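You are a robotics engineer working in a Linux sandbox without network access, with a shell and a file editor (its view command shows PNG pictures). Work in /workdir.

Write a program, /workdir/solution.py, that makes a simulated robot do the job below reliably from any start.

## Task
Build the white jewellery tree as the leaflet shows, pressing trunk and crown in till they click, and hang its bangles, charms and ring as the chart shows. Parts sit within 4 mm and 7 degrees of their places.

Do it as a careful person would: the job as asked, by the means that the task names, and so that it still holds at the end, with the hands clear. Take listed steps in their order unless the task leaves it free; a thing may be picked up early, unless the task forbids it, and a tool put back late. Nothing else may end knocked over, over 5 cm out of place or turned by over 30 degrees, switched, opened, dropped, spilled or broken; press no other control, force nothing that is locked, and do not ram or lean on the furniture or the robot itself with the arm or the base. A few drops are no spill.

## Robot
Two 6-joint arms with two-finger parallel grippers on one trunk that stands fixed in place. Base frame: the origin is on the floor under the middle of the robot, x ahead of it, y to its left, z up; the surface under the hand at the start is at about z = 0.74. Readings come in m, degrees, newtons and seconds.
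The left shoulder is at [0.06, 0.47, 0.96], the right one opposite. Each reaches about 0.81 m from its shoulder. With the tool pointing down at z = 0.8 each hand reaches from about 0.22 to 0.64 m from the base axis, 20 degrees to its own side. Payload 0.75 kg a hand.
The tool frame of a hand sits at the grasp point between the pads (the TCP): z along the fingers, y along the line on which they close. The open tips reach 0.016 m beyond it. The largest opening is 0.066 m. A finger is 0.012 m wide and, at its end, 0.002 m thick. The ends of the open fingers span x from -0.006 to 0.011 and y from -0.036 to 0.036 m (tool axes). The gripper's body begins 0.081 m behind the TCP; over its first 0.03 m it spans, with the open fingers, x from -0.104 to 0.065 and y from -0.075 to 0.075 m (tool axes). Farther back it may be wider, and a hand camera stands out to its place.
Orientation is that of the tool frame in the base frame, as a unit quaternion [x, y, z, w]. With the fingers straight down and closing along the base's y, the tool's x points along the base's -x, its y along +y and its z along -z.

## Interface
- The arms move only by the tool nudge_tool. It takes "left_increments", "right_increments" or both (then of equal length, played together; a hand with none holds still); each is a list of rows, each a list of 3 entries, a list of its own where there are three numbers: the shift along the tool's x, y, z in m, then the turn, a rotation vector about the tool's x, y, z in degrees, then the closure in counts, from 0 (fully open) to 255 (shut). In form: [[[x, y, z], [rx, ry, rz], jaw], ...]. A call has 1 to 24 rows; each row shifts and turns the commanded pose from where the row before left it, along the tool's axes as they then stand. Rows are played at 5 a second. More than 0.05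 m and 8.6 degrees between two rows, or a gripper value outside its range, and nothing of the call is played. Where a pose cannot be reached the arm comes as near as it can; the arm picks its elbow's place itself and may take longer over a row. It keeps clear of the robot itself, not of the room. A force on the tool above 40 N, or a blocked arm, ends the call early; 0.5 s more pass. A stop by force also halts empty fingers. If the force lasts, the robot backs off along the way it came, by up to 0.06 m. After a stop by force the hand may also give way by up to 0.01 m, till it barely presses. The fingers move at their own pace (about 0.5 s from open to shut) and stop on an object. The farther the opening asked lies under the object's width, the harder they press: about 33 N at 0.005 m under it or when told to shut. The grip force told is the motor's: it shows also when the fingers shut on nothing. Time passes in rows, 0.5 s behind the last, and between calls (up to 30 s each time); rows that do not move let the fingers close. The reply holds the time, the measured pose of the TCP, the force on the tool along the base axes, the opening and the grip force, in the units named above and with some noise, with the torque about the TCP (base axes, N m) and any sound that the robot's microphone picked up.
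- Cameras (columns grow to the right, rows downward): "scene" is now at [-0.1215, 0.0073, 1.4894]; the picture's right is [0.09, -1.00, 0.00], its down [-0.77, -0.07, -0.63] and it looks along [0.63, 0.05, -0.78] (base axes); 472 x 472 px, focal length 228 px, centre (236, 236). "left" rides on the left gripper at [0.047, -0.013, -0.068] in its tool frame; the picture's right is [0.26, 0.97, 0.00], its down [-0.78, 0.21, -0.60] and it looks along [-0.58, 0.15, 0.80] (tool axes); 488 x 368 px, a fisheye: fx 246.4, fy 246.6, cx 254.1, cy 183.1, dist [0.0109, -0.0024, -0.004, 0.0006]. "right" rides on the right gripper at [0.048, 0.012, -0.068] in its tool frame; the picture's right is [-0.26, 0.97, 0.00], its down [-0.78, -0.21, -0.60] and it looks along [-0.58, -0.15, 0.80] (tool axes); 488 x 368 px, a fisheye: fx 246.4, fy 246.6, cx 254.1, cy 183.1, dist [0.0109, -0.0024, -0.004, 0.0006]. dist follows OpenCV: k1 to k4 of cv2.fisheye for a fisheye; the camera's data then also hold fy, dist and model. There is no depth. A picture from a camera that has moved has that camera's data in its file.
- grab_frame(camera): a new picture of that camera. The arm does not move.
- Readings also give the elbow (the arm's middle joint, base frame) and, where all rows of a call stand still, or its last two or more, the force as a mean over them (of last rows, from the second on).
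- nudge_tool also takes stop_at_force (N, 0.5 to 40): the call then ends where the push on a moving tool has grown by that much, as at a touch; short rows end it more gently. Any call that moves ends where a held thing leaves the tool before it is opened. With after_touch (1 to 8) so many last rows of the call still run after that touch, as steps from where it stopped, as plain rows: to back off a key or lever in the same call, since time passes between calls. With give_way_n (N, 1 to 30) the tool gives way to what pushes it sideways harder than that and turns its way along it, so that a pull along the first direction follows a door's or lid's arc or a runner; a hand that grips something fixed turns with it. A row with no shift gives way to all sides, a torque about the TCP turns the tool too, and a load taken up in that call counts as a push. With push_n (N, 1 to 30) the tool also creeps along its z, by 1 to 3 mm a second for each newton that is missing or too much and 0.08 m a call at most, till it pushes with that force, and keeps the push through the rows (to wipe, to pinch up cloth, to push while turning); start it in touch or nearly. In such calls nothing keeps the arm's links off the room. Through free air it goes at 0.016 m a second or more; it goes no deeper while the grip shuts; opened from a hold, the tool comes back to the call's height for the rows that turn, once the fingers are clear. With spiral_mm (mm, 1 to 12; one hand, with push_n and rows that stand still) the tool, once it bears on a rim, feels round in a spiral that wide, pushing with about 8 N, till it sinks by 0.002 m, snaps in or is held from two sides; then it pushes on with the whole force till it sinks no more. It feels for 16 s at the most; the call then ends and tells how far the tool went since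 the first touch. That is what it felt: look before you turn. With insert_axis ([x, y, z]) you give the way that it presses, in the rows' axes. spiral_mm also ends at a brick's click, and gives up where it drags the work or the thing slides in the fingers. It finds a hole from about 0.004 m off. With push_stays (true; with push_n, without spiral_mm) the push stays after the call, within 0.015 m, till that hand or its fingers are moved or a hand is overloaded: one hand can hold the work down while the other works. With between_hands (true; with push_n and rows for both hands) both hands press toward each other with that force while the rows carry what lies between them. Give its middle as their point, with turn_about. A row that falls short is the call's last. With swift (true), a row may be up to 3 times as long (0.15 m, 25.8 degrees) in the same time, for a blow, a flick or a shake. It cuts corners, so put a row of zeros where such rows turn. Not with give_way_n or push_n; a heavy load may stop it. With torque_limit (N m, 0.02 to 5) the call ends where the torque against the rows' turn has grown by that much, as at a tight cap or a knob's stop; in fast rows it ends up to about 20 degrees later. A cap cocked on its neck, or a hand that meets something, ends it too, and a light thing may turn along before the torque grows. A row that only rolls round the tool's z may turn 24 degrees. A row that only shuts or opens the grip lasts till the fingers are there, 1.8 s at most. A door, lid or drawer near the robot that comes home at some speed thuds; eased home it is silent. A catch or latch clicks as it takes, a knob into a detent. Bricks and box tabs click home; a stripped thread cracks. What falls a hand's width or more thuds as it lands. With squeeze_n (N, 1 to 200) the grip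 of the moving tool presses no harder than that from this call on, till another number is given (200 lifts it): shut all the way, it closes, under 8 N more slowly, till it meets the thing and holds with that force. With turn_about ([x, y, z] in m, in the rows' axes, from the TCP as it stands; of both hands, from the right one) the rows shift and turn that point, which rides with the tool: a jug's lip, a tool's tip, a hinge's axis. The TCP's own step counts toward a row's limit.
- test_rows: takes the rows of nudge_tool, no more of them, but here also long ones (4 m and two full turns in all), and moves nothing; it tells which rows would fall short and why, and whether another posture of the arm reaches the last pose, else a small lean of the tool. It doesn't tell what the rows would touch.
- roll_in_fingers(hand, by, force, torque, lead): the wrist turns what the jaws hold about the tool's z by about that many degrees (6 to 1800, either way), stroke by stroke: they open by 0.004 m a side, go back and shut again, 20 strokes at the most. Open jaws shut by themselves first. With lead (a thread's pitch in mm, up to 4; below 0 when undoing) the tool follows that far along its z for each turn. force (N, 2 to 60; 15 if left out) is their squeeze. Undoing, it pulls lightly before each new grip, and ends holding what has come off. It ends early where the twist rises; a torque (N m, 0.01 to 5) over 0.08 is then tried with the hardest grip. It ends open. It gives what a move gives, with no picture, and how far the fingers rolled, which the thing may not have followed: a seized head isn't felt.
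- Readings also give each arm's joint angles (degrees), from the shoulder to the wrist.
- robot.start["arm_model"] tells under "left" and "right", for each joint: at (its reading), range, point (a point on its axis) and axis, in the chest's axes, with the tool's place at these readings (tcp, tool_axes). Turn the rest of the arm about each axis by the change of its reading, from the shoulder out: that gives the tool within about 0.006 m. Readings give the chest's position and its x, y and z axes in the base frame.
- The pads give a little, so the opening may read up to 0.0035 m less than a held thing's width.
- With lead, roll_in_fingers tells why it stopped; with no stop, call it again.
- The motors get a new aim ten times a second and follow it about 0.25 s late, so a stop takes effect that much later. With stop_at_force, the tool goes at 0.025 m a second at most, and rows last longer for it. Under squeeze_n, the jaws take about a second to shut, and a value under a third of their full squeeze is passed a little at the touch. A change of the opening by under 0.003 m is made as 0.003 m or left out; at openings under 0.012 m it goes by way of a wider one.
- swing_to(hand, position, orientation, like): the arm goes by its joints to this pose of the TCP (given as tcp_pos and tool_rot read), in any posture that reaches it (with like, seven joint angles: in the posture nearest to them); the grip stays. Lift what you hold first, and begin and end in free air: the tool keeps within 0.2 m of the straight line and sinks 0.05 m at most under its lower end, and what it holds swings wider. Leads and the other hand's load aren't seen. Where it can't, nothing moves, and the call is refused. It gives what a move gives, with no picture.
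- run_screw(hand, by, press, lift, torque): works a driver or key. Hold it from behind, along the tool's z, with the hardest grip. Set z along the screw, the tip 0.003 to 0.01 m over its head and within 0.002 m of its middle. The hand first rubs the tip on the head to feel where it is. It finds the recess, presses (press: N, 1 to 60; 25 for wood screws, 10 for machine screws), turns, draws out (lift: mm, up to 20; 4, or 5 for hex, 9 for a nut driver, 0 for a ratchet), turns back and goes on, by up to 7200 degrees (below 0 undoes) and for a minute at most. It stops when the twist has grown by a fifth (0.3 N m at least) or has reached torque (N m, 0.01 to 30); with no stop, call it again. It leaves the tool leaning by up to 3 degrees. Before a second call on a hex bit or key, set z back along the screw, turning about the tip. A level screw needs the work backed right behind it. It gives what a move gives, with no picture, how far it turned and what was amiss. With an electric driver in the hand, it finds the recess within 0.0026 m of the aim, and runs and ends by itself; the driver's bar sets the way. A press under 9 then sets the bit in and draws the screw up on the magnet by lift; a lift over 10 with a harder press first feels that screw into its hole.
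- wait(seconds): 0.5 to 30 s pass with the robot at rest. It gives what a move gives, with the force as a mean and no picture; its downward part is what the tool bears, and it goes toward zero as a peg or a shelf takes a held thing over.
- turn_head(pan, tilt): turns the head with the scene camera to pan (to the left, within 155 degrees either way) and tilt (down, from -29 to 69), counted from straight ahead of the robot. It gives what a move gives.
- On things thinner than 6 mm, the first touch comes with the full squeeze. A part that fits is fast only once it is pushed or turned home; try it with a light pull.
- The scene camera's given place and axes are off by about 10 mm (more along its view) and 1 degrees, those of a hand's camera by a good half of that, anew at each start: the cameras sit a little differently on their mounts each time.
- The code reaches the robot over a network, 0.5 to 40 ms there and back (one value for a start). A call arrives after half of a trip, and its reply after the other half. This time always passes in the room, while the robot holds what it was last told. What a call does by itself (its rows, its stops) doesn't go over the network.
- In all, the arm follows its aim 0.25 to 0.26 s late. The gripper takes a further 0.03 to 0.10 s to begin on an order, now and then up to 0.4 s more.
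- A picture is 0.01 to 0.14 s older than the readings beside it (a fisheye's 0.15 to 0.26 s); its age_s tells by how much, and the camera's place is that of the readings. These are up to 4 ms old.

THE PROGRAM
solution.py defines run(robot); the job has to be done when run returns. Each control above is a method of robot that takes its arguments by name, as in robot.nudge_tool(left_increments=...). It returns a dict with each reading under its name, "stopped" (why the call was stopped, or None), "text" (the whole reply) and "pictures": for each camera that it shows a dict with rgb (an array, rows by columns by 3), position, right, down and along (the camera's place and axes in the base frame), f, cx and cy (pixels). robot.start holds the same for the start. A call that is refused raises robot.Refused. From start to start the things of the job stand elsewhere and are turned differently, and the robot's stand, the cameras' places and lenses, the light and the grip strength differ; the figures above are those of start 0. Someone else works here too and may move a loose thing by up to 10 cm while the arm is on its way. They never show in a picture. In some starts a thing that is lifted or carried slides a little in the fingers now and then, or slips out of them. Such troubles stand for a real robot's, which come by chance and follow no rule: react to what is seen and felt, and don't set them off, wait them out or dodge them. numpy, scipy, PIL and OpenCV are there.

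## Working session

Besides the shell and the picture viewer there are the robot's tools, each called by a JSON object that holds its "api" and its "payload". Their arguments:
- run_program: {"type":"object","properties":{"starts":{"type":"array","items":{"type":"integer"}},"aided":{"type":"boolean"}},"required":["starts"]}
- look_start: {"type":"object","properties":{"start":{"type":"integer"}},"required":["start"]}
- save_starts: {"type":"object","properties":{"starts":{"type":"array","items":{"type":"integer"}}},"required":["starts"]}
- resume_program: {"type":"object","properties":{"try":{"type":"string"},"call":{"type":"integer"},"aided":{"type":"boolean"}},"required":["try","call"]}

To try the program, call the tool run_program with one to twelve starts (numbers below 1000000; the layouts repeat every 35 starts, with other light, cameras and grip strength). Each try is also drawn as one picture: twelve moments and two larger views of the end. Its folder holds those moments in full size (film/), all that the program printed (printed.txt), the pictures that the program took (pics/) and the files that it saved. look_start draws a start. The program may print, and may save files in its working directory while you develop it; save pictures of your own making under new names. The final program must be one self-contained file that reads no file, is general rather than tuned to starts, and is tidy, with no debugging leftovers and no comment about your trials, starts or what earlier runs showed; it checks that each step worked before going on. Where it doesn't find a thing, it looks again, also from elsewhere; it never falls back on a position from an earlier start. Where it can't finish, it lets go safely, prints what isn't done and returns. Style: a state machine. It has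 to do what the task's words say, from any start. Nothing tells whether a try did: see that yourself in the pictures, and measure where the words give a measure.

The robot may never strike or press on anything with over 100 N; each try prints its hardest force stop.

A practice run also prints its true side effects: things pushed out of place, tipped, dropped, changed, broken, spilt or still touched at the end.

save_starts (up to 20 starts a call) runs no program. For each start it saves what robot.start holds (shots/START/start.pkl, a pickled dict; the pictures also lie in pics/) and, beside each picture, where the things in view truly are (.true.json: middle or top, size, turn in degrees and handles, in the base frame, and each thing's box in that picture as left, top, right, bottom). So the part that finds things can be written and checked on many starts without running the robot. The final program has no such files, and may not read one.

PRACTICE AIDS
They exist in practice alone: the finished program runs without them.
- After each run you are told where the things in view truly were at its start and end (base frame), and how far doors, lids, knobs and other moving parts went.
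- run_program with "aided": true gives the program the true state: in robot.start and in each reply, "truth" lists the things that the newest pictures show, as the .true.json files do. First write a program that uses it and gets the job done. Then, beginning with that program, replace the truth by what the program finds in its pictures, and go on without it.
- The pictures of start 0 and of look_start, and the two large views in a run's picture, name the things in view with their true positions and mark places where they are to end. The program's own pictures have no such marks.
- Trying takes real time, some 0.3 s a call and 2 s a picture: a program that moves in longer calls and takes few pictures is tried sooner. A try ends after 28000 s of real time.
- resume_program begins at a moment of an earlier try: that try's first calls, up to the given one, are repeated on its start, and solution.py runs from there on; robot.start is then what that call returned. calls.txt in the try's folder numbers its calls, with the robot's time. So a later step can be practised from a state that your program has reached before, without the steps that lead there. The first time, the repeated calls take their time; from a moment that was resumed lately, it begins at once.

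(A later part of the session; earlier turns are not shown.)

```bash
cd /workdir; cat src/kin.py src/shapes.py
```

```text
import itertools
import math

import cv2
import numpy as np
from scipy import ndimage
from scipy.sparse.csgraph import dijkstra
from scipy.spatial import ConvexHull, cKDTree
from scipy.spatial.transform import Rotation

# ---------------------------------------------------------------- geometry

EX, EY, EZ = np.eye(3)
rad, deg = np.radians, np.degrees
norm = np.linalg.norm
random = np.random.default_rng(1)


def unit(v):
    v = np.asarray(v, float)
    return v / (norm(v, axis=-1, keepdims=True) + 1e-12)


def cross(a, b):
    return np.stack([a[..., 1] * b[..., 2] - a[..., 2] * b[..., 1],
                     a[..., 2] * b[..., 0] - a[..., 0] * b[..., 2],
                     a[..., 0] * b[..., 1] - a[..., 1] * b[..., 0]], -1)


def dot(a, b):
    return np.einsum("...i,...i->...", a, b)


def grid(*axes):
    return np.stack(np.meshgrid(*axes, indexing="ij"), -1).reshape(-1, len(axes))


def ramp(x, zero, one):
    return np.clip((x - zero) / (one - zero), 0, 1)


def rot(v):
    """Rotation matrix of a rotation vector."""
    return cv2.Rodrigues(np.asarray(v, float).reshape(3, 1))[0]


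def rotvec(R):
    w = 0.5 * np.array([R[2, 1] - R[1, 2], R[0, 2] - R[2, 0], R[1, 0] - R[0, 1]])
    s, c = norm(w), 0.5 * (R[0, 0] + R[1, 1] + R[2, 2] - 1)
    if c < -0.99:
        return Rotation.from_matrix(R[:3, :3]).as_rotvec()
    return w * (math.atan2(s, c) / s if s > 1e-12 else 1.0)


def pose(p=(0, 0, 0), R=None):
    T = np.eye(4)
    T[:3, 3] = p
    if R is not None:
        T[:3, :3] = R
    return T


def inv(T):
    return pose(-T[:3, :3].T @ T[:3, 3], T[:3, :3].T)


def apply(T, points):
    return np.asarray(points, float) @ T[:3, :3].T + T[:3, 3]


def apply_each(poses, points):
    return points @ np.swapaxes(poses[:, :3, :3], 1, 2) + poses[:, None, :3, 3]


def shifted(T, d):
    d = np.asarray(d, float)
    step = np.zeros(d.shape[:-1] + (4, 4))
    step[..., :3, 3] = d
    return T + step


def backed(T, distance):
    """Tool poses drawn back along their fingers."""
    return shifted(T, -distance * T[..., :3, 2])


def twist(T):
    return np.r_[T[:3, 3], rotvec(T)]


def untwist(v):
    return pose(v[:3], rot(v[3:6]))


def yawed(p, degrees):
    return pose(p, rot(EZ * rad(degrees)))


def frame(z, x_hint):
    """Axes with the given z, and x as near to the hint as can be."""
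    z = unit(z)
    y = unit(np.cross(z, x_hint))
    return np.column_stack([np.cross(y, z), y, z])


def gap(A, B):
    """Distance (m) and angle (degrees) between two poses."""
    return norm(A[:3, 3] - B[:3, 3]), deg(norm(rotvec(A[:3, :3].T @ B[:3, :3])))


def blend(A, B, s):
    return pose(A[:3, 3] + s * (B[:3, 3] - A[:3, 3]),
                A[:3, :3] @ rot(s * rotvec(A[:3, :3].T @ B[:3, :3])))


# -------------------------------------------------------------- kinematics

HANDS = ("left", "right")
SIDE = {"left": -1.0, "right": 1.0}
SHOULDER = {"left": np.array([0.06, 0.47, 0.96]), "right": np.array([0.06, -0.47, 0.96])}
UPPER, UPPER_LEAN = math.hypot(0.05955, 0.3), math.atan2(0.05955, 0.3)
FOREARM, HAND_LENGTH = 0.3, 0.1998
JOINT_LOW = rad([-60, -95, 26, -172, -100, -172])
JOINT_HIGH = rad([100, 67, 172, 172, 120, 172])


def axis_turns(axis, a):
    c, s = np.cos(a), np.sin(a)
    i, j = (axis + 1) % 3, (axis + 2) % 3
    R = np.zeros(np.shape(a) + (3, 3))
    R[..., axis, axis] = 1
    R[..., i, i] = R[..., j, j] = c
    R[..., j, i], R[..., i, j] = s, -s
    return R


def chain(hand, q):
    """Elbow, wrist, forearm axes and tool pose for one or many sets of joint angles."""
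    q, s = np.asarray(q, float), SIDE[hand]
    upper = axis_turns(2, s * q[..., 0]) @ axis_turns(1, q[..., 1])
    elbow = SHOULDER[hand] + upper @ np.array([0.05955, 0, 0.3])
    fore = upper @ axis_turns(1, q[..., 2]) @ axis_turns(2, s * q[..., 3])
    wrist = elbow + FOREARM * fore[..., 2]
    R = fore @ axis_turns(1, q[..., 4]) @ axis_turns(2, s * q[..., 5])
    T = np.zeros(q.shape[:-1] + (4, 4))
    T[..., :3, :3], T[..., :3, 3], T[..., 3, 3] = R, wrist + HAND_LENGTH * R[..., 2], 1
    return elbow, wrist, fore, T


def forward(hand, q):
    return chain(hand, q)[3]


def postures(hand, T):
    """Both elbow-up joint solutions of tool poses, and how far each is from a limit (rad)."""
    s = SIDE[hand]
    w = T[..., :3, 3] - HAND_LENGTH * T[..., :3, 2] - SHOULDER[hand]
    c = (dot(w, w) - UPPER ** 2 - FOREARM ** 2) / (2 * UPPER * FOREARM)
    bend = np.arccos(np.clip(c, -1, 1))
    lean = (np.arctan2(np.hypot(w[..., 0], w[..., 1]), w[..., 2])
            - np.arctan2(FOREARM * np.sin(bend), UPPER + FOREARM * c))
    heading = np.arctan2(w[..., 1], w[..., 0])
    M = np.swapaxes(axis_turns(2, heading) @ axis_turns(1, lean + bend), -1, -2) @ T[..., :3, :3]
    q = np.stack([np.stack([s * heading, lean - UPPER_LEAN, bend + UPPER_LEAN,
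                            s * np.arctan2(k * M[..., 1, 2], k * M[..., 0, 2]),
                            k * np.arccos(np.clip(M[..., 2, 2], -1, 1)),
                            s * np.arctan2(k * M[..., 2, 1], -k * M[..., 2, 0])], -1) for k in (1, -1)], -2)
    return q, np.minimum(q - JOINT_LOW, JOINT_HIGH - q).min(-1)


def jacobian(hand, q):
    """Tool speed (linear, angular; base axes) for each joint's speed."""
    elbow, wrist, fore, T = chain(hand, q)
    s = SIDE[hand]
    level = axis_turns(2, s * q[0])[:, 1]
    axes = np.array([s * EZ, level, level, s * fore[:, 2], fore[:, 1], s * T[:3, 2]])
    points = np.array([SHOULDER[hand], SHOULDER[hand], elbow, wrist, wrist, wrist])
    return np.hstack([np.cross(axes, T[:3, 3] - points), axes]).T


def read_joints(hand, reply):
    """The joint angles that best agree with all the rounded readings of one reply."""
    told = rad(np.array(reply[hand + "_joint angles"], float)[[0, 1, 3, 4, 5, 6]])
    elbow, _, _, T = chain(hand, told)
    J = jacobian(hand, told)
    elbow_slopes = np.zeros((3, 6))
    elbow_slopes[:, :2] = np.cross(J[3:, :2].T, elbow - SHOULDER[hand]).T
    turn = rotvec(Rotation.from_quat(reply[hand + "_tool_rot"]).as_matrix() @ T[:3, :3].T)
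    A = np.vstack([J[:3] / 1.2e-4, J[3:] / 8e-4, elbow_slopes / 5e-5, np.eye(6) / 6e-4])
    b = np.r_[(reply[hand + "_tcp_pos"] - T[:3, 3]) / 1.2e-4, turn / 8e-4,
              (reply[hand + "_elbow"] - elbow) / 5e-5, np.zeros(6)]
    return told + np.linalg.lstsq(A, b, rcond=None)[0]


# ------------------------------------------------------------ shape models

(ANY, WHITE, WOOD, DARK, SILVER, GOLD, RED, ORANGE, YELLOW, GREEN, TEAL, BLUE, PURPLE) = range(13)


class Shape:
    """Solids (rods, tubes, boxes) and samples of the outlines that they show. Built in mm.

    A sample holds its place, tangent, outward direction, the normal of its face, a signed
    radius (on the outline of a rod), its spacing, the material inside, and whether it shows
    only against the background. The beads are spheres that fill the rods and tubes.
    """

    def __init__(self, material=WHITE, spacing=2.5):
        self.material, self.spacing = material, spacing
        self.samples = np.zeros((0, 16))
        self.rods = np.zeros((0, 9))
        self.boxes = np.zeros((0, 6))
        self.beads = np.zeros((0, 4))

    def _sample(self, places, tangent, spacing, out=0, face=0, radius=0, material=None, rim=False):
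        rows = np.zeros((len(places), 16))
        rows[:, 0:3], rows[:, 3:6], rows[:, 6:9], rows[:, 9:12] = places / 1e3, tangent, out, face
        rows[:, 12], rows[:, 13], rows[:, 15] = radius / 1e3, spacing / 1e3, rim
        rows[:, 14] = self.material if material is None else material
        self.samples = np.vstack([self.samples, rows])

    def _along(self, a, b):
        n = max(2, int(min(norm(b - a) / self.spacing + 0.437, 60)))
        return (np.arange(n) + 0.5) / n, norm(b - a) / n

    def fill(self, places, radii):
        self.beads = np.vstack([self.beads, np.c_[places, radii * np.ones(len(places))] / 1e3])

    def line(self, a, b, out, face=0, material=None):
        a, b = np.array(a, float), np.array(b, float)
        s, spacing = self._along(a, b)
        self._sample(a + s[:, None] * (b - a), unit(b - a), spacing, out, face, material=material)

    def circle(self, centre, radius, face=0, outward=1, rim=False, count=20):
        """A circle about z; with outward -1 it is the mouth of a bore."""
        out = compass(count)
        self._sample(centre + radius * out, cross(EZ, out), 2 * np.pi * radius / count,
                     outward * out, face, rim=rim)

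    def rod(self, a, b, ra, rb=None, flat_ends=False):
        a, b, rb = np.array(a, float), np.array(b, float), ra if rb is None else rb
        self.rods = np.vstack([self.rods, np.r_[a, b, ra, rb, 0] / 1e3])
        s, spacing = self._along(a, b)
        for side in (1, -1):
            self._sample(a + s[:, None] * (b - a), unit(b - a), spacing, radius=side * (ra + s * (rb - ra)))
        inset = min(0.5, 0.6 * ra / norm(b - a)) if flat_ends else 0
        s = np.linspace(inset, 1 - inset, 2 + int(norm(b - a) / max(ra, 4)))
        self.fill(a + s[:, None] * (b - a), ra + s * (rb - ra))

    def drum(self, low, high, ra, rb):
        """An upright rod with flat ends."""
        self.rod(low * EZ, high * EZ, ra, rb, flat_ends=True)
        self.circle(low * EZ, ra)
        self.circle(high * EZ, rb)

    def ball(self, centre, radius):
        turn = np.arange(6)[:, None] * 2.4
        height = (np.arange(6)[:, None] + 0.5) / 6
        tangents = np.hstack([np.sqrt(1 - height ** 2) * np.hstack([np.cos(turn), np.sin(turn)]), height])
        for side in (1, -1):
            self._sample(np.tile(np.array(centre, float), (6, 1)), tangents, 0.8 * radius, radius=side * radius)

    def limb(self, points, first, last):
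        """A chain of rods that tapers from the first radius to a round tip."""
        radii = np.linspace(first, last, len(points))
        for k in range(len(points) - 1):
            self.rod(points[k], points[k + 1], radii[k], radii[k + 1])
        self.ball(points[-1], last)

    def band(self, outer, inner, width):
        """A short tube about z."""
        self.rods = np.vstack([self.rods, np.r_[-width / 2 * EZ, width / 2 * EZ, outer, outer, inner] / 1e3])
        wall = (outer - inner) / 2
        for side in (1, -1):
            self._sample(np.outer([-0.3, 0, 0.3], width * EZ), EZ, width / 3, radius=side * outer)
            for radius, outward in ((outer, 1), (inner, -1)):
                self.circle(side * width / 2 * EZ, radius, side * EZ, outward, True, 24 + int(outer))
        for z in (wall - width / 2, 0, width / 2 - wall):
            self.fill(compass(int(1.3 * outer)) * (inner + wall) + z * EZ, wall + 0.3)

    def hoop(self, radius, wire):
        """A ring of round wire about z."""
        out = compass(24)
        self.rods = np.vstack([self.rods, np.c_[radius * out, radius * np.roll(out, 1, 0),
                                                np.tile([0.9 * wire, 0.9 * wire, 0], (24, 1))] / 1e3])
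        self.fill(radius * out, wire)
        out = compass(40)
        for side in (1, -1):
            self._sample(radius * out, cross(EZ, out), np.pi * radius / 20, radius=side * wire)

    def peg(self, half_x, half_y, length):
        """A square-cut wooden peg under the origin."""
        self.block(0, 0, half_x, half_y, -length, 0, ANY, top=False)
        self.outline((0, 0, -length), half_x, half_y, material=ANY, face=-EZ)
        self.fill(np.outer([half_x - length, -half_x], EZ), half_y)

    def outline(self, centre, half_x, half_y, yaw=0.0, outward=1, material=None, face=EZ):
        """A level rectangle; with outward -1 it is the mouth of a hole."""
        R = rot(EZ * rad(yaw))
        for u, v, hu, hv in ((R[:, 0], R[:, 1], half_x, half_y), (R[:, 1], R[:, 0], half_y, half_x)):
            for side in (1, -1):
                middle = np.array(centre) + side * hu * u
                self.line(middle - hv * v, middle + hv * v, outward * side * u, face, material)

    def box(self, x, y, half_x, half_y, low, high):
        self.boxes = np.vstack([self.boxes, np.r_[x, y, (low + high) / 2, half_x, half_y, (high - low) / 2] / 1e3])

    def block(self, x, y, half_x, half_y, low, high, material=None, top=True, sides=True):
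        self.box(x, y, half_x, half_y, low, high)
        if top:
            self.outline((x, y, high), half_x, half_y, material=material)
        for u, v, hu, hv in ((EX, EY, half_x, half_y), (EY, EX, half_y, half_x)) if sides else ():
            for side in (1, -1):
                middle = np.array([x, y, low]) + side * hu * u
                self.line(middle - hv * v, middle + hv * v, -EZ, side * u, material)
                for end in (1, -1):
                    corner = middle + end * hv * v
                    self.line(corner, corner + EZ * (high - low), end * v, side * u, material)


def compass(count):
    """Level directions, evenly spread."""
    turn = np.arange(count)[:, None] * 2 * np.pi / count
    return np.cos(turn) * EX + np.sin(turn) * EY


class Node:
    """A frame whose pose in its parent is known to within a covariance; it may carry a shape."""

    def __init__(self, local, shape=None, parent=None):
        self.local, self.shape, self.parent = local.copy(), shape, parent
        self.cov = None

    @property
    def T(self):
        return self.local if self.parent is None else self.parent.T @ self.local

    @property
    def beads(self):
        return np.c_[apply(self.T, self.shape.beads[:, :3]), self.shape.beads[:, 3]]

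    @property
    def middle(self):
        return apply(self.T, self.shape.beads[:, :3].mean(0))

    def doubt(self, mm, degrees):
        self.cov = np.diag(np.r_[np.ones(3) * mm / 1e3, rad(np.ones(3) * degrees)] ** 2 + 1e-12)
        return self

    def attach(self, parent):
        self.local = self.T if parent is None else inv(parent.T) @ self.T
        self.parent = parent

    def lineage(self):
        return [self] + (self.parent.lineage() if self.parent else [])


def hidden(eye, points, bodies, shrink=0.0004):
    """Which of the points lie behind a solid of the bodies, seen from the eye."""
    out = np.zeros(len(points), bool)
    for body in bodies:
        back = inv(body.T)
        o = apply(back, eye)
        d = (points - eye) @ back[:3, :3].T
        rods, boxes = body.shape.rods, body.shape.boxes
        dd = dot(d, d)[:, None]
        if len(rods):
            centre, axis = (rods[:, 0:3] + rods[:, 3:6]) / 2 - o, rods[:, 3:6] - rods[:, 0:3]
            half = norm(axis, axis=1) / 2
            i, k = np.nonzero(dot(centre, centre) - (d @ centre.T) ** 2 / dd < half ** 2 + rods[:, 6:8].max(1) ** 2)
            if len(i):
                axis, c, ray, h = axis[k] / (2 * half[k, None]), centre[k], d[i], half[k] - shrink
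                h0, dh = -dot(c, axis), dot(ray, axis) + 1e-12
                t1, t2 = (-h - h0) / dh, (h - h0) / dh
                low, high = np.maximum(np.minimum(t1, t2), 0), np.minimum(np.maximum(t1, t2), 1)
                p0, dp = -c - h0[:, None] * axis, ray - dh[:, None] * axis
                t = np.clip(-dot(p0, dp) / (dot(dp, dp) + 1e-12), low, high)
                radius = rods[k, 6] + (rods[k, 7] - rods[k, 6]) * (0.5 + (h0 + t * dh) / (2 * half[k]))
                widest = np.maximum(norm(p0 + low[:, None] * dp, axis=1), norm(p0 + high[:, None] * dp, axis=1))
                out[i[(low < high) & (norm(p0 + t[:, None] * dp, axis=1) < radius - shrink)
                      & (widest > rods[k, 8] + shrink)]] = True
        if len(boxes):
            centre, half = boxes[:, :3] - o, boxes[:, 3:] - shrink
            i, k = np.nonzero(dot(centre, centre) - (d @ centre.T) ** 2 / dd < dot(half, half))
            t1, t2 = (centre[k] - half[k]) / (d[i] + 1e-12), (centre[k] + half[k]) / (d[i] + 1e-12)
            low, high = np.minimum(t1, t2).max(1), np.maximum(t1, t2).min(1)
            out[i[np.maximum(low, 0) < np.minimum(high, 1)]] = True
    return out


# ------------------------------------------------------------- the gripper

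def prism(profile):
    """Corners (m) of a solid given as (x, z, lowest y, highest y) in mm."""
    return np.array([(x, y, z) for x, z, low, high in profile for y in (low, high)]) / 1e3


FINGER = prism([(-2.6, 15.5, 0, 2), (8.8, 15.5, 0, 2), (-21.5, -38, 5.4, 26), (19.5, -38, 5.4, 26)])
KNUCKLE = prism([(x, z, 5.4, 27) for x, z in
                 ((-22, -38), (18, -38), (24, -41.5), (27.5, -48), (27.5, -56), (22, -82), (-28, -82), (-28, -52))])
RAIL = prism([(x, z, -y, y) for x in (-28, 20) for z, y in ((-81, 75), (-103, 75), (-128, 52))])
HOUSING = prism([(x, z, -40, 40) for x in (-32, 28) for z in (-100, -165)])
BRACKET = prism([(x, z, -23, 23) for x, z in ((-30, -112), (-101, -93), (-112, -117), (-73, -137), (-30, -137))])
LENS_BOX = prism([(x, z, 2, 27) for x, z in ((24, -100), (66, -90), (66, -74), (52, -62), (40, -66))])
MOUNT = {"left": pose([0.0474, -0.0126, -0.0673], rot(rad([-31.156, -23.98, 72.45]))),
         "right": pose([0.0474, 0.0125, -0.0677], rot(rad([-25.70, -33.38, 100.82])))}
FINGER_TIP, PAD_MIDDLE, FULL_OPENING = 0.0155, 0.003, 0.066


def finger_shape(side):
    """The outline that a finger shows to its hand's camera."""
    shape, flip = Shape(DARK, 2), np.array([1, side, 1])
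    shape.line(flip * (6.9, -0.1, 15), flip * (-1.4, -0.1, 15), EZ, -side * EY)
    shape.line(flip * (-1.4, -0.1, 15), flip * (-25.6, 6.7, -51), unit(flip * (-1, -1, 0)))
    back = flip * np.array([(8.5, 1.9, 15), (11.7, 8.8, -1), (14.6, 15.7, -16), (17.1, 21.6, -29)])
    knuckle = [flip * (15.3 + 11.8 * np.sin(a), 26.5, -50.5 + 11.8 * np.cos(a)) for a in rad(np.arange(30, 110, 15))]
    for points, out in ((back, unit(flip)), (knuckle, side * EY)):
        for a, b in itertools.pairwise(points):
            shape.line(a, b, out)
    return shape


def skin(corners, spacing):
    """Points spread over the hull of some corners."""
    weights = np.array([(a, b, 24 - a - b) for a in range(25) for b in range(25 - a)]) / 24
    points = np.vstack([weights @ corners[face] for face in ConvexHull(corners).simplices])
    kept, distance = list(corners), cKDTree(corners).query(points)[0]
    while distance.max() > spacing:
        kept.append(points[distance.argmax()])
        distance = np.minimum(distance, norm(points - kept[-1], axis=1))
    return np.array(kept)


class Gripper:
    """The gripper's bulk in the tool frame: convex pieces, and points on them."""

    def __init__(self, hand):
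        flip = np.array([1, -1, 1])
        pieces = [(FINGER, 1, 0), (FINGER * flip, -1, 0), (KNUCKLE, 1, 1), (KNUCKLE * flip, -1, 1),
                  (RAIL, 0, 3), (HOUSING, 0, 4), (BRACKET, 0, 4), (LENS_BOX * [1, SIDE[hand], 1], 0, 3)]
        self.corners = [(corners, slide) for corners, slide, _ in pieces]
        planes, points = [], []
        for corners, slide, margin in pieces:
            faces = np.unique(ConvexHull(corners).equations.round(6), axis=0)
            planes.append(np.c_[faces[:, :3], faces[:, 3] - margin / 1e3, -faces[:, 1] * slide / 2])
            spread = skin(corners, 0.007 if margin == 0 else 0.014)
            points.append(np.c_[spread, np.tile([margin / 1e3, slide / 2], (len(spread), 1))])
        self.starts = np.cumsum([0] + [len(p) for p in planes[:-1]])
        self.planes, self.points = np.vstack(planes).astype(np.float32), np.vstack(points)

    def beads(self, opening):
        return self.points[:, :4] + np.outer(self.points[:, 4] * opening, [0, 1, 0, 0])

    def pieces(self, opening):
        return [corners + EY * slide * opening / 2 for corners, slide in self.corners]

    def distance(self, points, opening):
        """A lower bound on the distance of points in the tool frame from the gripper."""
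        terms = np.empty((5, len(points)), np.float32)
        terms[:3], terms[3], terms[4] = points.T, 1, opening
        return np.min([(planes @ terms).max(0) for planes in np.split(self.planes, self.starts[1:])], 0)
```

```bash
cd /workdir; cat src/vision.py src/parts.py
```

```text
# ---------------------------------------------------------------- pictures

HUES = {GOLD: (41, 9, 0.5), RED: (353, 9, 0.55), ORANGE: (18, 7, 0.62), YELLOW: (46, 9, 0.58),
        GREEN: (138, 18, 0.35), TEAL: (176, 14, 0.4), BLUE: (214, 12, 0.52), PURPLE: (312, 22, 0.35)}


def likeness(rgb, material):
    """How much white-balanced colours look like a material (0 to 1)."""
    if material == ANY:
        return np.ones(rgb.shape[:-1], np.float32)
    r, g, b = np.moveaxis(rgb + 6, -1, 0)
    value = (r + g + b) / 3 - 6
    if material == DARK:
        return ramp(value, 90, 55)
    if material in HUES:
        hue, spread, least = HUES[material]
        hsv = cv2.cvtColor(np.float32(rgb + 2).reshape(-1, 1, 3), cv2.COLOR_RGB2HSV).reshape(rgb.shape)
        return (ramp(np.abs((hsv[..., 0] - hue + 180) % 360 - 180), 1.6 * spread, 0.8 * spread)
                * ramp(hsv[..., 1], least - 0.1, least + 0.05) * ramp(hsv[..., 2], 15, 35))
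    warmth, plain = np.log(r / b), ramp(np.abs(np.log(g * g / (r * b))), 0.3, 0.15)
    if material == WOOD:
        return plain * ramp(warmth, 0.12, 0.3)
    if material == SILVER:
        return plain * ramp(warmth, 0.5, 0.3) * ramp(warmth, -0.25, -0.1)
    return plain * ramp(warmth, 0.30, 0.17) * ramp(warmth, -0.2, -0.08) * ramp(value, 35, 60)


def sample_image(image, uv):
    shape = uv.shape[:-1]
    flat = uv.reshape(-1, 2).astype(np.float32)
    width = 512
    padded = np.zeros((len(flat) // width + 1) * width * 2, np.float32).reshape(-1, 2)
    padded[:len(flat)] = flat
    got = cv2.remap(image, padded.reshape(-1, width, 2), None, cv2.INTER_LINEAR,
                    borderMode=cv2.BORDER_REPLICATE)
    return got.reshape((-1,) + image.shape[2:])[:len(flat)].reshape(shape + image.shape[2:])


class View:
    """One picture, its lens and the frame of its camera."""

    def __init__(self, picture, node=None, balance=(1, 1, 1)):
        self.raw = np.asarray(picture["rgb"], np.uint8)
        self.focal = np.array([picture["f"], picture.get("fy", picture["f"])], float)
        self.centre = np.array([picture["cx"], picture["cy"]], float) - 0.5
        self.dist = np.array(picture["dist"], float) if picture.get("model") == "fisheye" else None
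        self.told = pose(picture["position"], frame(picture["along"], picture["right"]))
        self.node = node or Node(self.told)
        self.size = np.array(self.raw.shape[1::-1])
        self.clear = np.zeros(self.raw.shape[:2], np.uint8)
        self.clear[2:-2, 2:-2] = 1
        if self.dist is not None:
            v, u = np.indices(self.clear.shape)
            self.clear[np.hypot(u - self.centre[0], v - self.centre[1]) > 1.02 * self.focal[0]] = 0
        self.depth = 9 * np.float32(self.clear)
        self.set_balance(balance)

    def set_balance(self, balance):
        self.rgb = cv2.GaussianBlur(np.float32(self.raw), (0, 0), 0.6) * np.float32(balance)
        self._oriented = {}

    def cover(self, corners):
        """Note that the convex hull of some points of the robot blocks the view."""
        local = apply(inv(self.node.T), corners)
        a, b = np.triu_indices(len(local), 1)
        s = np.linspace(0, 1, 9)[:, None, None]
        local = (local[a] + s * (local[b] - local[a])).reshape(-1, 3)
        local = local[local[:, 2] > 0.1 * norm(local, axis=1)]
        if len(local) > 2:
            rim = unit(local[cv2.convexHull(np.float32(local[:, :2] / local[:, 2:]), returnPoints=False)[:, 0]])
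            rim = np.swapaxes(rim + s * (np.roll(rim, -1, 0) - rim), 0, 1).reshape(-1, 3)
            mask, polygon = np.zeros_like(self.clear), [np.int32(np.rint(self.pixels(rim)))]
            cv2.polylines(cv2.fillPoly(mask, polygon, 1), polygon, True, 1, 5)
            self.depth[mask > 0] = np.minimum(self.depth[mask > 0], np.median(norm(local, axis=1)) - 0.03)

    def pixels(self, local):
        """Picture places of points given in the camera's frame."""
        if self.dist is None:
            return local[..., :2] / np.maximum(local[..., 2:], 1e-3) * self.focal + self.centre
        r = np.hypot(local[..., 0], local[..., 1]) + 1e-12
        a = np.arctan2(r, local[..., 2])
        s, k = np.minimum(a * a, 1.7), self.dist
        bent = a * (1 + s * (k[0] + s * (k[1] + s * (k[2] + s * k[3]))))
        return local[..., :2] * (bent / r)[..., None] * self.focal + self.centre

    def project(self, points):
        return self.pixels(apply(inv(self.node.T), points))

    def rays(self, uv):
        xy = (np.asarray(uv, float) - self.centre) / self.focal
        if self.dist is None:
            local = unit(np.concatenate([xy, np.ones_like(xy[..., :1])], -1))
        else:
            bent = a = norm(xy, axis=-1, keepdims=True) + 1e-12
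            for _ in range(4):
                a = bent / np.polyval(np.r_[self.dist[::-1], 1], a * a)
            local = np.concatenate([xy / bent * np.sin(a), np.cos(a)], -1)
        return local @ self.node.T[:3, :3].T

    def on_plane(self, uv, z):
        eye, rays = self.node.T[:3, 3], self.rays(uv)
        return eye + rays * (z - eye[2]) / np.minimum(rays[..., 2:], -1e-3)

    def cells(self, uv):
        """Row and column indices of picture places, held within the picture."""
        at = np.clip(np.rint(uv), 0, self.size - 1).astype(np.intp)
        return at[..., 1], at[..., 0]

    def shows(self, uv, distance):
        """Whether the view is free of the robot at these places, as far as a distance."""
        return self.depth[self.cells(uv)] > distance

    def oriented(self, blur):
        """Nearness to an edge, for each of eight directions of its normal."""
        if blur not in self._oriented:
            level = np.log(self.rgb + 25)
            gx, gy = cv2.Sobel(level, -1, 1, 0) / 8, cv2.Sobel(level, -1, 0, 1) / 8
            maps = []
            for turn in np.arange(8) * np.pi / 8:
                c, s = np.float32(np.cos(turn)), np.float32(np.sin(turn))
                across, along = gx * c + gy * s, gy * c - gx * s
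                e = np.maximum(np.sqrt(dot(across, across)) - 1.5 * np.sqrt(dot(along, along)) - 0.01, 0)
                e = e / (e + 0.08) * (self.depth > 0.1)
                if blur > 1:
                    e = cv2.dilate(e, np.ones((3, 3), np.uint8), iterations=int(blur) // 2)
                maps.append(cv2.GaussianBlur(e, (0, 0), 0.6 * blur))
            self._oriented[blur] = np.array(maps)
        return self._oriented[blur]


class Outline:
    """The samples of one body's outline that one view should show."""

    def __init__(self, view, body, occluders):
        self.view, self.body = view, body
        camera = view.node.T
        relative = inv(camera) @ body.T
        rows, R = body.shape.samples, relative[:3, :3].T
        centre, tangent, radius = apply(relative, rows[:, 0:3]), rows[:, 3:6] @ R, rows[:, 12]
        aside = cross(tangent, centre)
        reach = norm(aside, axis=1) + 1e-9
        aside /= reach[:, None]
        sine = np.clip(np.abs(radius) / reach, 0, 0.9)
        point = (centre + aside * (radius * np.sqrt(1 - sine ** 2))[:, None]
                 + cross(tangent, aside) * (np.abs(radius) * sine)[:, None])
        out = rows[:, 6:9] @ R + aside * np.sign(radius)[:, None]
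        uv, distance = view.pixels(point), norm(point, axis=1)
        facing = dot(rows[:, 9:12] @ R, point) / distance
        keep = (view.shows(uv, distance) & (point[:, 2] > 0.005) & (sine < 0.8)
                & np.where(rows[:, 15], facing * dot(out, point) < 0, facing <= -0.1 * norm(rows[:, 9:12], axis=1)))
        if keep.any():
            keep[keep] = ~hidden(camera[:3, 3], apply(camera, point[keep]), occluders)
        rows, point, tangent, out = rows[keep], point[keep], tangent[keep], out[keep]
        self.index, self.uv, self.distance = np.flatnonzero(keep), uv[keep], distance[keep]
        self.points = apply(camera, point)
        slope = (view.pixels(point[:, None] + 1e-6 * np.eye(3)) - self.uv[:, None]) / 1e-6
        run = np.einsum("ni,nij->nj", tangent, slope)
        self.normal = unit(run[:, ::-1] * [1, -1])
        self.normal *= np.where(np.einsum("ni,nij,nj->n", out, slope, self.normal) < 0, -1, 1)[:, None]
        self.gradient = np.einsum("nij,nj->ni", slope, self.normal) @ camera[:3, :3].T
        self.weight = np.minimum(norm(run, axis=1) * rows[:, 13] / 5, 1)
        self.material = rows[:, 14].astype(int)

    def find_edges(self, reach, most=4):
        """Offsets (px) and merits of the likeliest edges along each sample's normal."""
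        view, steps = self.view, np.arange(-reach - 1.5, reach + 1.6, 0.5)
        line = self.uv[:, None] + steps[:, None] * self.normal[:, None]
        beside = (self.normal[:, ::-1] * [1, -1])[:, None]
        colour = sample_image(view.rgb, np.array([line - beside, line, line + beside])).mean(0)
        change = norm(colour[:, 2:] - colour[:, :-2], axis=2)
        before, here, after = change[:, :-2], change[:, 1:-1], change[:, 2:]
        contrast = np.maximum(here - 1.5, 0) / (colour[:, 2:-2].mean(2) + 25)
        inside, fitting = colour[:, np.maximum(np.arange(len(steps) - 4) - 1, 0)], np.zeros_like(here)
        for material in np.unique(self.material):
            fitting[self.material == material] = likeness(inside[self.material == material], material)
        peak = (here >= before) & (here > after) & view.shows(line[:, 2:-2], self.distance[:, None])
        merit = peak * contrast ** 2 / (contrast ** 2 + 0.07 ** 2) * (0.15 + 0.85 * fitting)
        place = steps[2:-2] + 0.25 * (before - after) / np.minimum(before - 2 * here + after, -1e-6)
        best = np.argsort(-merit, axis=1)[:, :most]
        self.merit = np.take_along_axis(merit, best, 1)
        self.offset = np.clip(np.take_along_axis(place, best, 1), -reach - 2, reach + 2)
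        return self

    def slopes(self, node):
        """How the samples move along their normals as the node moves in its own axes."""
        sign = (node in self.body.lineage()) - (node in self.view.node.lineage())
        if not sign:
            return np.zeros((len(self.uv), 6))
        T = node.T
        return sign * np.hstack([self.gradient @ T[:3, :3],
                                 cross(self.points - T[:3, 3], self.gradient) @ T[:3, :3]])

    def support(self, within=1.0):
        """For each sample, how well an edge bears it out (0 to 1)."""
        return (self.merit * np.exp(-0.5 * (self.offset / within) ** 2)).max(1)


def assign(offset, merit, moved, spread):
    """Soft choice among each sample's edges: the offset aimed at and the trust in it."""
    share = merit * np.exp(-0.5 * ((offset - moved[:, None]) / spread) ** 2)
    total = share.sum(1)
    return (share * offset).sum(1) / (total + 1e-9), total / (total + 0.15)


def fit(pairs, free, occluders, reaches, start=None, noise=0.7):
    """Move the free nodes till the outlines of (view, body) pairs lie on edges.

    Each node's pose and covariance at the call are its prior; the first may start a
    step away from there. Gives the outlines at the end and the nodes' joint covariance.
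    """
    priors = [inv(node.local) for node in free]
    if start is not None:
        free[0].local = free[0].local @ untwist(start)
    stiffness = np.zeros((6 * len(free),) * 2)
    for k, node in enumerate(free):
        stiffness[6 * k:6 * k + 6, 6 * k:6 * k + 6] = np.linalg.inv(node.cov)
    outlines, normal = [], stiffness
    for reach in reaches:
        outlines = [o.find_edges(reach) for o in (Outline(v, b, occluders) for v, b in pairs) if len(o.uv)]
        if not outlines:
            break
        J = np.vstack([np.hstack([o.slopes(node) for node in free]) for o in outlines])
        offset, merit = np.vstack([o.offset for o in outlines]), np.vstack([o.merit for o in outlines])
        weight = np.concatenate([o.weight for o in outlines])
        pull = stiffness @ np.concatenate([twist(p @ node.local) for p, node in zip(priors, free)])
        step = np.zeros(6 * len(free))
        for spread in np.geomspace(reach / 2, max(0.5, reach / 6), 8):
            aim, trust = assign(offset, merit, J @ step, spread)
            w = weight * trust / max(noise, 0.7 * spread) ** 2
            normal = (J.T * w) @ J + stiffness
            step = np.linalg.solve(normal, J.T @ (w * aim) - pull)
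        for k, node in enumerate(free):
            node.local = node.local @ untwist(step[6 * k:])
        for o, moved in zip(outlines, np.split(J @ step, np.cumsum([len(o.uv) for o in outlines]))):
            o.offset -= moved[:, None]
            o.uv = o.uv + moved[:, None] * o.normal
    return outlines, np.linalg.inv(normal)


def agreement(outlines, body=None, view=None):
    """The share of the outlines that edges bear out, and their weight."""
    chosen = [o for o in outlines if body in (None, o.body) and view in (None, o.view)]
    total = sum(o.weight.sum() for o in chosen)
    return sum((o.weight * o.support()).sum() for o in chosen) / (total + 1e-6), total


def direction_bins(normal):
    return np.rint(np.arctan2(normal[..., 1], normal[..., 0]) * 8 / np.pi).astype(np.intp) % 8


def search(outlines, node, steps, blur):
    """Edge scores of the outlines for each of many small steps of one node."""
    score = np.zeros(len(steps))
    for o in outlines:
        sign = (node in o.body.lineage()) - (node in o.view.node.lineage())
        if not sign or not len(o.uv):
            continue
        every = max(1, len(o.uv) // 150)
        local = apply(inv(node.T), o.points[::every])
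        moved = local + sign * (steps[:, None, :3] + cross(steps[:, None, 3:], local[None]))
        cells = o.view.cells(o.view.pixels(apply(inv(o.view.node.T) @ node.T, moved)))
        score += every * o.view.oriented(blur)[(direction_bins(o.normal[::every]),) + cells] @ o.weight[::every]
    return score


# ------------------------------------------------------ the kit (sizes in mm)

TABLE = 0.74

# Length, radius, turn of the arms, half sides of the peg and of the socket; long to short.
TRUNKS = ((90.5, 11.0, 24, (4.3, 5.9), (4.12, 5.63)),
          (75.5, 10.26, -26, (3.7, 5.3), (3.59, 4.91)),
          (60.5, 9.5, 22, (3.2, 4.7), (3.06, 4.26)))
CUP_REACH, CUP_DROP, CROWN_TURN = 38, 16, -32
# Outward and upward places along each bough; the third and fourth bound its dip.
BOUGHS = (((10.1, 23.4), (42.0, 32.0), (65.6, 28.4), (93.2, 28.8), (103.8, 35.0), (118.3, 46.2), (128.3, 58.1)),
          ((9.6, 23.9), (31.0, 32.0), (46.9, 28.3), (74.9, 28.8), (89.6, 37.6), (101.1, 46.8), (110.4, 60.4)),
          ((10.8, 23.5), (20.4, 30.8), (31.1, 27.8), (59.3, 28.5), (73.5, 37.2), (84.6, 46.8), (94.3, 60.2)))
TWIGS = ((((0.9, 103.4, 35.8), (8.1, 132.8, 40.2)), ((-1.7, 28.6, 31.1), (-4.7, 32.5, 52.5))),
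         (((1.8, 87.1, 35.5), (7.9, 113.7, 41.4)),), ())
CROWN_ARM = ((0, 31.0), (12.4, 52.8), (28.7, 65.4), (41.9, 63.0), (57.6, 63.7), (71.1, 74.6), (76.7, 82.1))
HEART = ((13.0, -16.0), (13.0, -29.0), (0, -44.0))
SQUARE = ((13.0, -16.0), (13.0, -44.0), (0, -44.0))
# Place and half side of the wooden holders for the trunks, the crown and the spur.
HOLDERS = ((-115, 130, 15.7), (-115, 20, 15.0), (-115, -85, 14.6), (-105, -205, 14.0), (125, 160, 14.0))
HOLDER_TOP, MAT_TOP = 26.2, 11
FOOT_PLACE = (55.3, 0, 32.6)


def tray_shape():
    shape = Shape(WOOD, 5)
    shape.box(0, 0, 160, 370, 0, MAT_TOP)
    shape.outline((0, 0, MAT_TOP), 152.9, 363.0, outward=-1)
    for x, y, half in HOLDERS:
        shape.block(x, y, half, half, MAT_TOP, HOLDER_TOP)
    shape.block(2.6, 215.3, 130.6, 13.0, MAT_TOP, 26.5)
    shape.block(28.4, -267, 33.6, 65.8, MAT_TOP, 22.2)
    shape.block(120.4, -267, 33.4, 65.8, MAT_TOP, 22.0)
    shape.block(-61.8, -322.6, 21.3, 31.2, MAT_TOP, 32.5)
    return shape


def foot_shape():
    shape = Shape(WHITE, 3)
    shape.block(-15, 0, 60.3, 102.7, -22, 0, sides=False)
    shape.outline((0, 0, 0), 4.78, 6.41, outward=-1)
    shape.outline((-55, 0, 0), 3.61, 3.73, outward=-1)
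    return shape


def trunk_shape(length, radius, turn, peg, socket):
    shape = Shape()
    shape.drum(0, length, radius, radius - 0.38)
    shape.outline((0, 0, length), *socket, outward=-1)
    shape.peg(*peg, 14.4)
    for side in (1, -1):
        out = side * rot(EZ * rad(turn))[:, 1]
        cup, bend = CUP_REACH * out + (length - CUP_DROP) * EZ, 25.0 * out + (length - 43.6) * EZ
        shape.rod(cup, cup - 18 * EZ, 8.14, flat_ends=True)
        shape.rod(cup - 18 * EZ, cup - 24 * EZ, 8.14, 5.25)
        shape.circle(cup, 8.14, EZ)
        shape.outline(cup, 3.5, 3.5, turn, -1)
        shape.rod((length - 52.1) * EZ, bend, 4.97)
        shape.rod(bend, cup - 21.3 * EZ, 4.99)
    return shape


def crown_shape():
    shape = Shape()
    shape.rod((0, 0, 0), (0, 0, 32), 8.35, 8.5, flat_ends=True)
    shape.circle(np.zeros(3), 8.35)
    shape.rod((0, 0, 32), (0, 0, 85), 4.32, 2.74)
    shape.limb([(0, 0, 85), (0, 0, 109.8)], 2.74, 2.34)
    shape.peg(2.7, 4.0, 14.0)
    for side in (1, -1):
        out = side * rot(EZ * rad(CROWN_TURN))[:, 1]
        shape.limb([r * out + z * EZ for r, z in CROWN_ARM], 3.29, 1.79)
        shape.limb([(0, 0, 71.3), (-6.2 * side, 11.8 * side, 99.1)], 1.5, 1.8)
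    return shape


def bough_shape(spine, twigs):
    shape = Shape()
    shape.rod((0, 0, 0), (0, 0, 13), 7.58, 7.29, flat_ends=True)
    shape.circle(np.zeros(3), 7.58)
    shape.ball((0, 0, 13.1), 6.88)
    shape.peg(3.3, 3.3, 12.0)
    shape.limb([(0, 0, 13.1)] + [(0, y, z) for y, z in spine], 4.04, 2.0)
    for twig in twigs:
        shape.limb(twig, 1.6, 1.8)
    return shape


def spur_shape():
    shape = Shape()
    shape.drum(0, 7.0, 11.5, 11.5)
    shape.rod((0, 0, 7), (0, 0, 30), 7.2, 6.0)
    shape.limb([(0, 0, 30), (0, 0, 46.5)], 6.0, 3.3)
    shape.peg(3.3, 3.3, 12.0)
    return shape


def bangle_shape(colour):
    shape = Shape(colour)
    shape.band(32.5, 29.3, 12.0)
    return shape


def ring_shape():
    shape = Shape(GREEN)
    shape.band(12.5, 9.3, 10.0)
    return shape


def charm_shape(metal, plate):
    shape = Shape(metal)
    shape.hoop(14.4, 1.6)
    shape.box(0, -24, 12, 7, -2, 2)
    shape.fill(grid(np.linspace(-11, 11, 5), np.linspace(-42, -19, 5), [0]), 2)
    for side in (1, -1):
        for a, b in itertools.pairwise(np.array([(side * x, y, 0) for x, y in plate])):
            shape.line(a, b, side * unit(cross(EZ, b - a)), material=ANY)
    return shape


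# ------------------------------------------------------------------- grasps

GRASP = np.dtype([("T", float, (4, 4)), ("width", float), ("cost", float)])


def pinches(centre, closing, toward, tilts, width, cost, depths=(8, 4)):
    """Tool poses that close along a direction on a place (mm), tilted about that direction."""
    tilt, side, depth = grid(rad(tilts), (1, -1), depths).T[..., None]
    y, z = side * closing, np.cos(tilt) * toward + np.sin(tilt) * cross(closing, toward)
    x = cross(y, z)
    grasps = np.zeros(len(x), GRASP)
    place = np.divide(centre, 1e3) - PAD_MIDDLE * x - (FINGER_TIP - depth / 1e3) * z
    grasps["T"][:, :3], grasps["T"][:, 3, 3] = np.stack([x, y, z, place], -1), 1
    grasps["width"], grasps["cost"] = width / 1e3, cost + 1.5 * (depth[:, 0] != depths[0])
    return grasps


def round_pinches(centre, axis, up, width, cost, depths=(8, 4)):
    """Grasps across a round stretch, from all sides; some of them close exactly level."""
    level = unit(cross(axis, up + [1e-3, 2e-3, 3e-3]))
    tilts = [tilt for tilt in range(-150, 151, 15) if abs(tilt) >= 30]
    return np.concatenate([pinches(centre, rot(axis * turn) @ level, -axis, tilts, width, cost, depths)
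                           for turn in rad(np.arange(0, 180, 15))])


def rim_pinches(radius, width, cost, depths):
    """Grasps on both faces of a ring's rim."""
    return np.concatenate([pinches(radius * out, EZ, -out, (-40, -20, 0, 20, 40), width, cost, depths)
                           for out in compass(24)])


def wall_pinches(radius, wall, cost):
    """Grasps on the inside and outside of a band's wall."""
    return np.concatenate([pinches(radius * out + 2 * end, out, -end, (-45, -20, 0, 20, 45), wall, cost, (5,))
                           for out in compass(24) for end in (EZ, -EZ)])


def turns_about_z(count, overturned=False):
    turns = [yawed((0, 0, 0), 360 * k / count) for k in range(count)]
    return np.array(turns + [T @ pose(R=rot(np.pi * EX)) for T in turns] * overturned)


def mm(*values):
    return np.array(values, float) / 1e3


class Part(Node):
    """A loose part: how it may be gripped, where the kit keeps it and where it has to go.

    The seat is its final pose on its support; the way is the list of offsets from there
    (in the support's axes) through which it is brought in.
    """

    symmetries = turns_about_z(1)
    peg, press, clicks = 0.0, 0, False

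    def __init__(self, name, shape, slot, support, seat, way):
        super().__init__(np.eye(4), shape)
        self.name, self.slot, self.support, self.seat, self.way = name, slot, support, seat, np.array(way)
        self.found = self.placed = False

    @property
    def goal(self):
        return self.support.T @ self.seat

    def way_out(self):
        """The lift that frees the part: along its peg if that points down, else straight up."""
        return 0.04 * (self.T[:3, 2] if self.peg and self.T[2, 2] > 0.99 else EZ)

    def nearest_turn(self, T):
        """The one of the equivalent forms of a pose that is nearest to the part's own."""
        forms = T @ self.symmetries
        return forms[np.einsum("nij,ij->n", forms[:, :3, :3], self.T[:3, :3]).argmax()]


class Trunk(Part):
    symmetries = turns_about_z(2)
    peg, press, clicks = 0.0145, 28, True

    def __init__(self, name, size, support, height):
        self.length, self.radius, self.turn = TRUNKS[size][:3]
        super().__init__(name, trunk_shape(*TRUNKS[size]), pose(mm(*HOLDERS[size][:2], HOLDER_TOP)),
                         support, pose(mm(0, 0, height)), [mm(0, 0, 26), mm(0, 0, 0)])

    def grasps(self, up):
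        return np.concatenate([round_pinches(z * EZ, EZ, up, 2 * self.radius, z / 60)
                               for z in np.linspace(14, self.length - 10, 4)])


class Crown(Part):
    symmetries = turns_about_z(2)
    peg, press, clicks = 0.0145, 28, True

    def __init__(self, support):
        super().__init__("crown", crown_shape(), pose(mm(*HOLDERS[3][:2], HOLDER_TOP)),
                         support, pose(mm(0, 0, support.length)), [mm(0, 0, 26), mm(0, 0, 0)])

    def grasps(self, up):
        out = rot(EZ * rad(CROWN_TURN))[:, 1]
        return np.concatenate([round_pinches(z * EZ, EZ, up, width, cost)
                               for z, width, cost in ((13, 16.8, 0), (23, 16.8, 0.2), (60, 7, 3))]
                              + [round_pinches(r * out + 63 * EZ, out, up, 5.5, 5) for r in (-50, 50)])


class Bough(Part):
    peg, press = 0.012, 10

    def __init__(self, name, size, rank, support, side):
        self.spine = np.array(BOUGHS[size])
        cup = yawed(mm(0, 0, support.length - CUP_DROP), support.turn + 90 * (1 + SIDE[side]))
        super().__init__(name, bough_shape(BOUGHS[size], TWIGS[size]),
                         pose(mm(-114 + 46.8 * rank, 215.7, 26.7), rot(-rad(4) * EX)),
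                         support, cup @ pose(mm(0, CUP_REACH, 0)), [mm(0, 0, 22), mm(0, 0, 0)])

    def grasps(self, up):
        dip = np.r_[0, self.spine[2:4].mean(0)]
        return np.concatenate([round_pinches(10 * EZ, EZ, up, 14.8, 0), round_pinches(dip, EY, up, 6.4, 3)])


class Spur(Part):
    symmetries = turns_about_z(4)
    peg, press = 0.012, 10

    def __init__(self, foot):
        super().__init__("spur", spur_shape(), pose(mm(*HOLDERS[4][:2], HOLDER_TOP)),
                         foot, pose(mm(-55, 0, 0)), [mm(0, 0, 22), mm(0, 0, 0)])

    def grasps(self, up):
        return np.concatenate([round_pinches(z * EZ, EZ, up, width, cost)
                               for z, width, cost in ((5, 23, 1), (20, 13, 0), (36, 10, 2))])


class Ring(Part):
    symmetries = turns_about_z(24, overturned=True)

    def __init__(self, spur):
        super().__init__("green ring", ring_shape(), None, spur, pose(mm(0, 0, 12)),
                         [mm(0, 0, 52), mm(0, 0, 28), mm(0, 0, 5)])

    def grasps(self, up):
        return np.concatenate([round_pinches(z * EZ, EZ, up, 25, 0, (6, 4)) for z in (-4, 0, 4)]
                              + [rim_pinches(11, 10, 2, (4,))])


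class Bangle(Part):
    symmetries = turns_about_z(24, overturned=True)

    def __init__(self, name, colour, slot, bough):
        (dip, height), tip = bough.spine[2:4].mean(0), bough.spine[-1, 0]
        upright = rot(np.pi / 2 * EX)
        super().__init__(name, bangle_shape(colour), pose(mm(*slot, 43.4), upright),
                         bough, pose(mm(0, dip, height - 26), upright),
                         [mm(2, tip - dip + 26, 44), mm(2, tip - dip - 8, 42), mm(0, 0, 24), mm(0, 0, 2)])

    def grasps(self, up):
        return np.concatenate([rim_pinches(31, 12, 0, (6,)), wall_pinches(31, 3.2, 1.5)])


class Charm(Part):
    symmetries = np.array([np.eye(4), pose(R=rot(np.pi * EY))])

    def __init__(self, name, metal, plate, slot, crown, side):
        arm, upright = yawed((0, 0, 0), CROWN_TURN + 90 * (1 + SIDE[side])), rot(np.pi / 2 * EX)
        super().__init__(name, charm_shape(metal, plate), pose(mm(*slot, 55), upright),
                         crown, arm @ pose(mm(0, 50, 53), upright),
                         apply(arm, [mm(0, 42, 31), mm(0, 26, 28), mm(0, 12, 15), mm(0, 0, 8), mm(0, 0, 2)]))

    def grasps(self, up):
        return np.concatenate([rim_pinches(14.4, 3.2, 0.5, (4,)),
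                               pinches((0, -31, 0), EZ, EY, range(-120, 121, 15), 4, 0, (3,))])


def kit(foot):
    """All the parts in the leaflet's order, each bound for its place on the chart."""
    sizes, trunks = ("long", "medium", "short"), []
    for size, word in enumerate(sizes):
        trunks.append(Trunk(word + " trunk", size, *((trunks[-1], trunks[-1].length) if trunks else (foot, 0))))
    crown, spur = Crown(trunks[-1]), Spur(foot)
    boughs = {(word, side): Bough(f"{word} {side} bough", size, 2 * size + k, trunks[size], side)
              for size, word in enumerate(sizes) for k, side in enumerate(("right", "left"))}
    bangles = [Bangle(name + " bangle", colour, slot, boughs[place]) for name, colour, slot, place in (
        ("teal", TEAL, (120, -267), ("long", "left")), ("purple", PURPLE, (120, -215), ("long", "right")),
        ("yellow", YELLOW, (28, -215), ("medium", "left")), ("red", RED, (120, -319), ("medium", "right")),
        ("orange", ORANGE, (28, -319), ("short", "left")), ("blue", BLUE, (28, -267), ("short", "right")))]
    charms = [Charm("square charm", SILVER, SQUARE, (-62, -345), crown, "left"),
              Charm("heart charm", GOLD, HEART, (-62, -300), crown, "right")]
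    return trunks + [crown] + list(boughs.values()) + [spur, Ring(spur)] + bangles + charms
```

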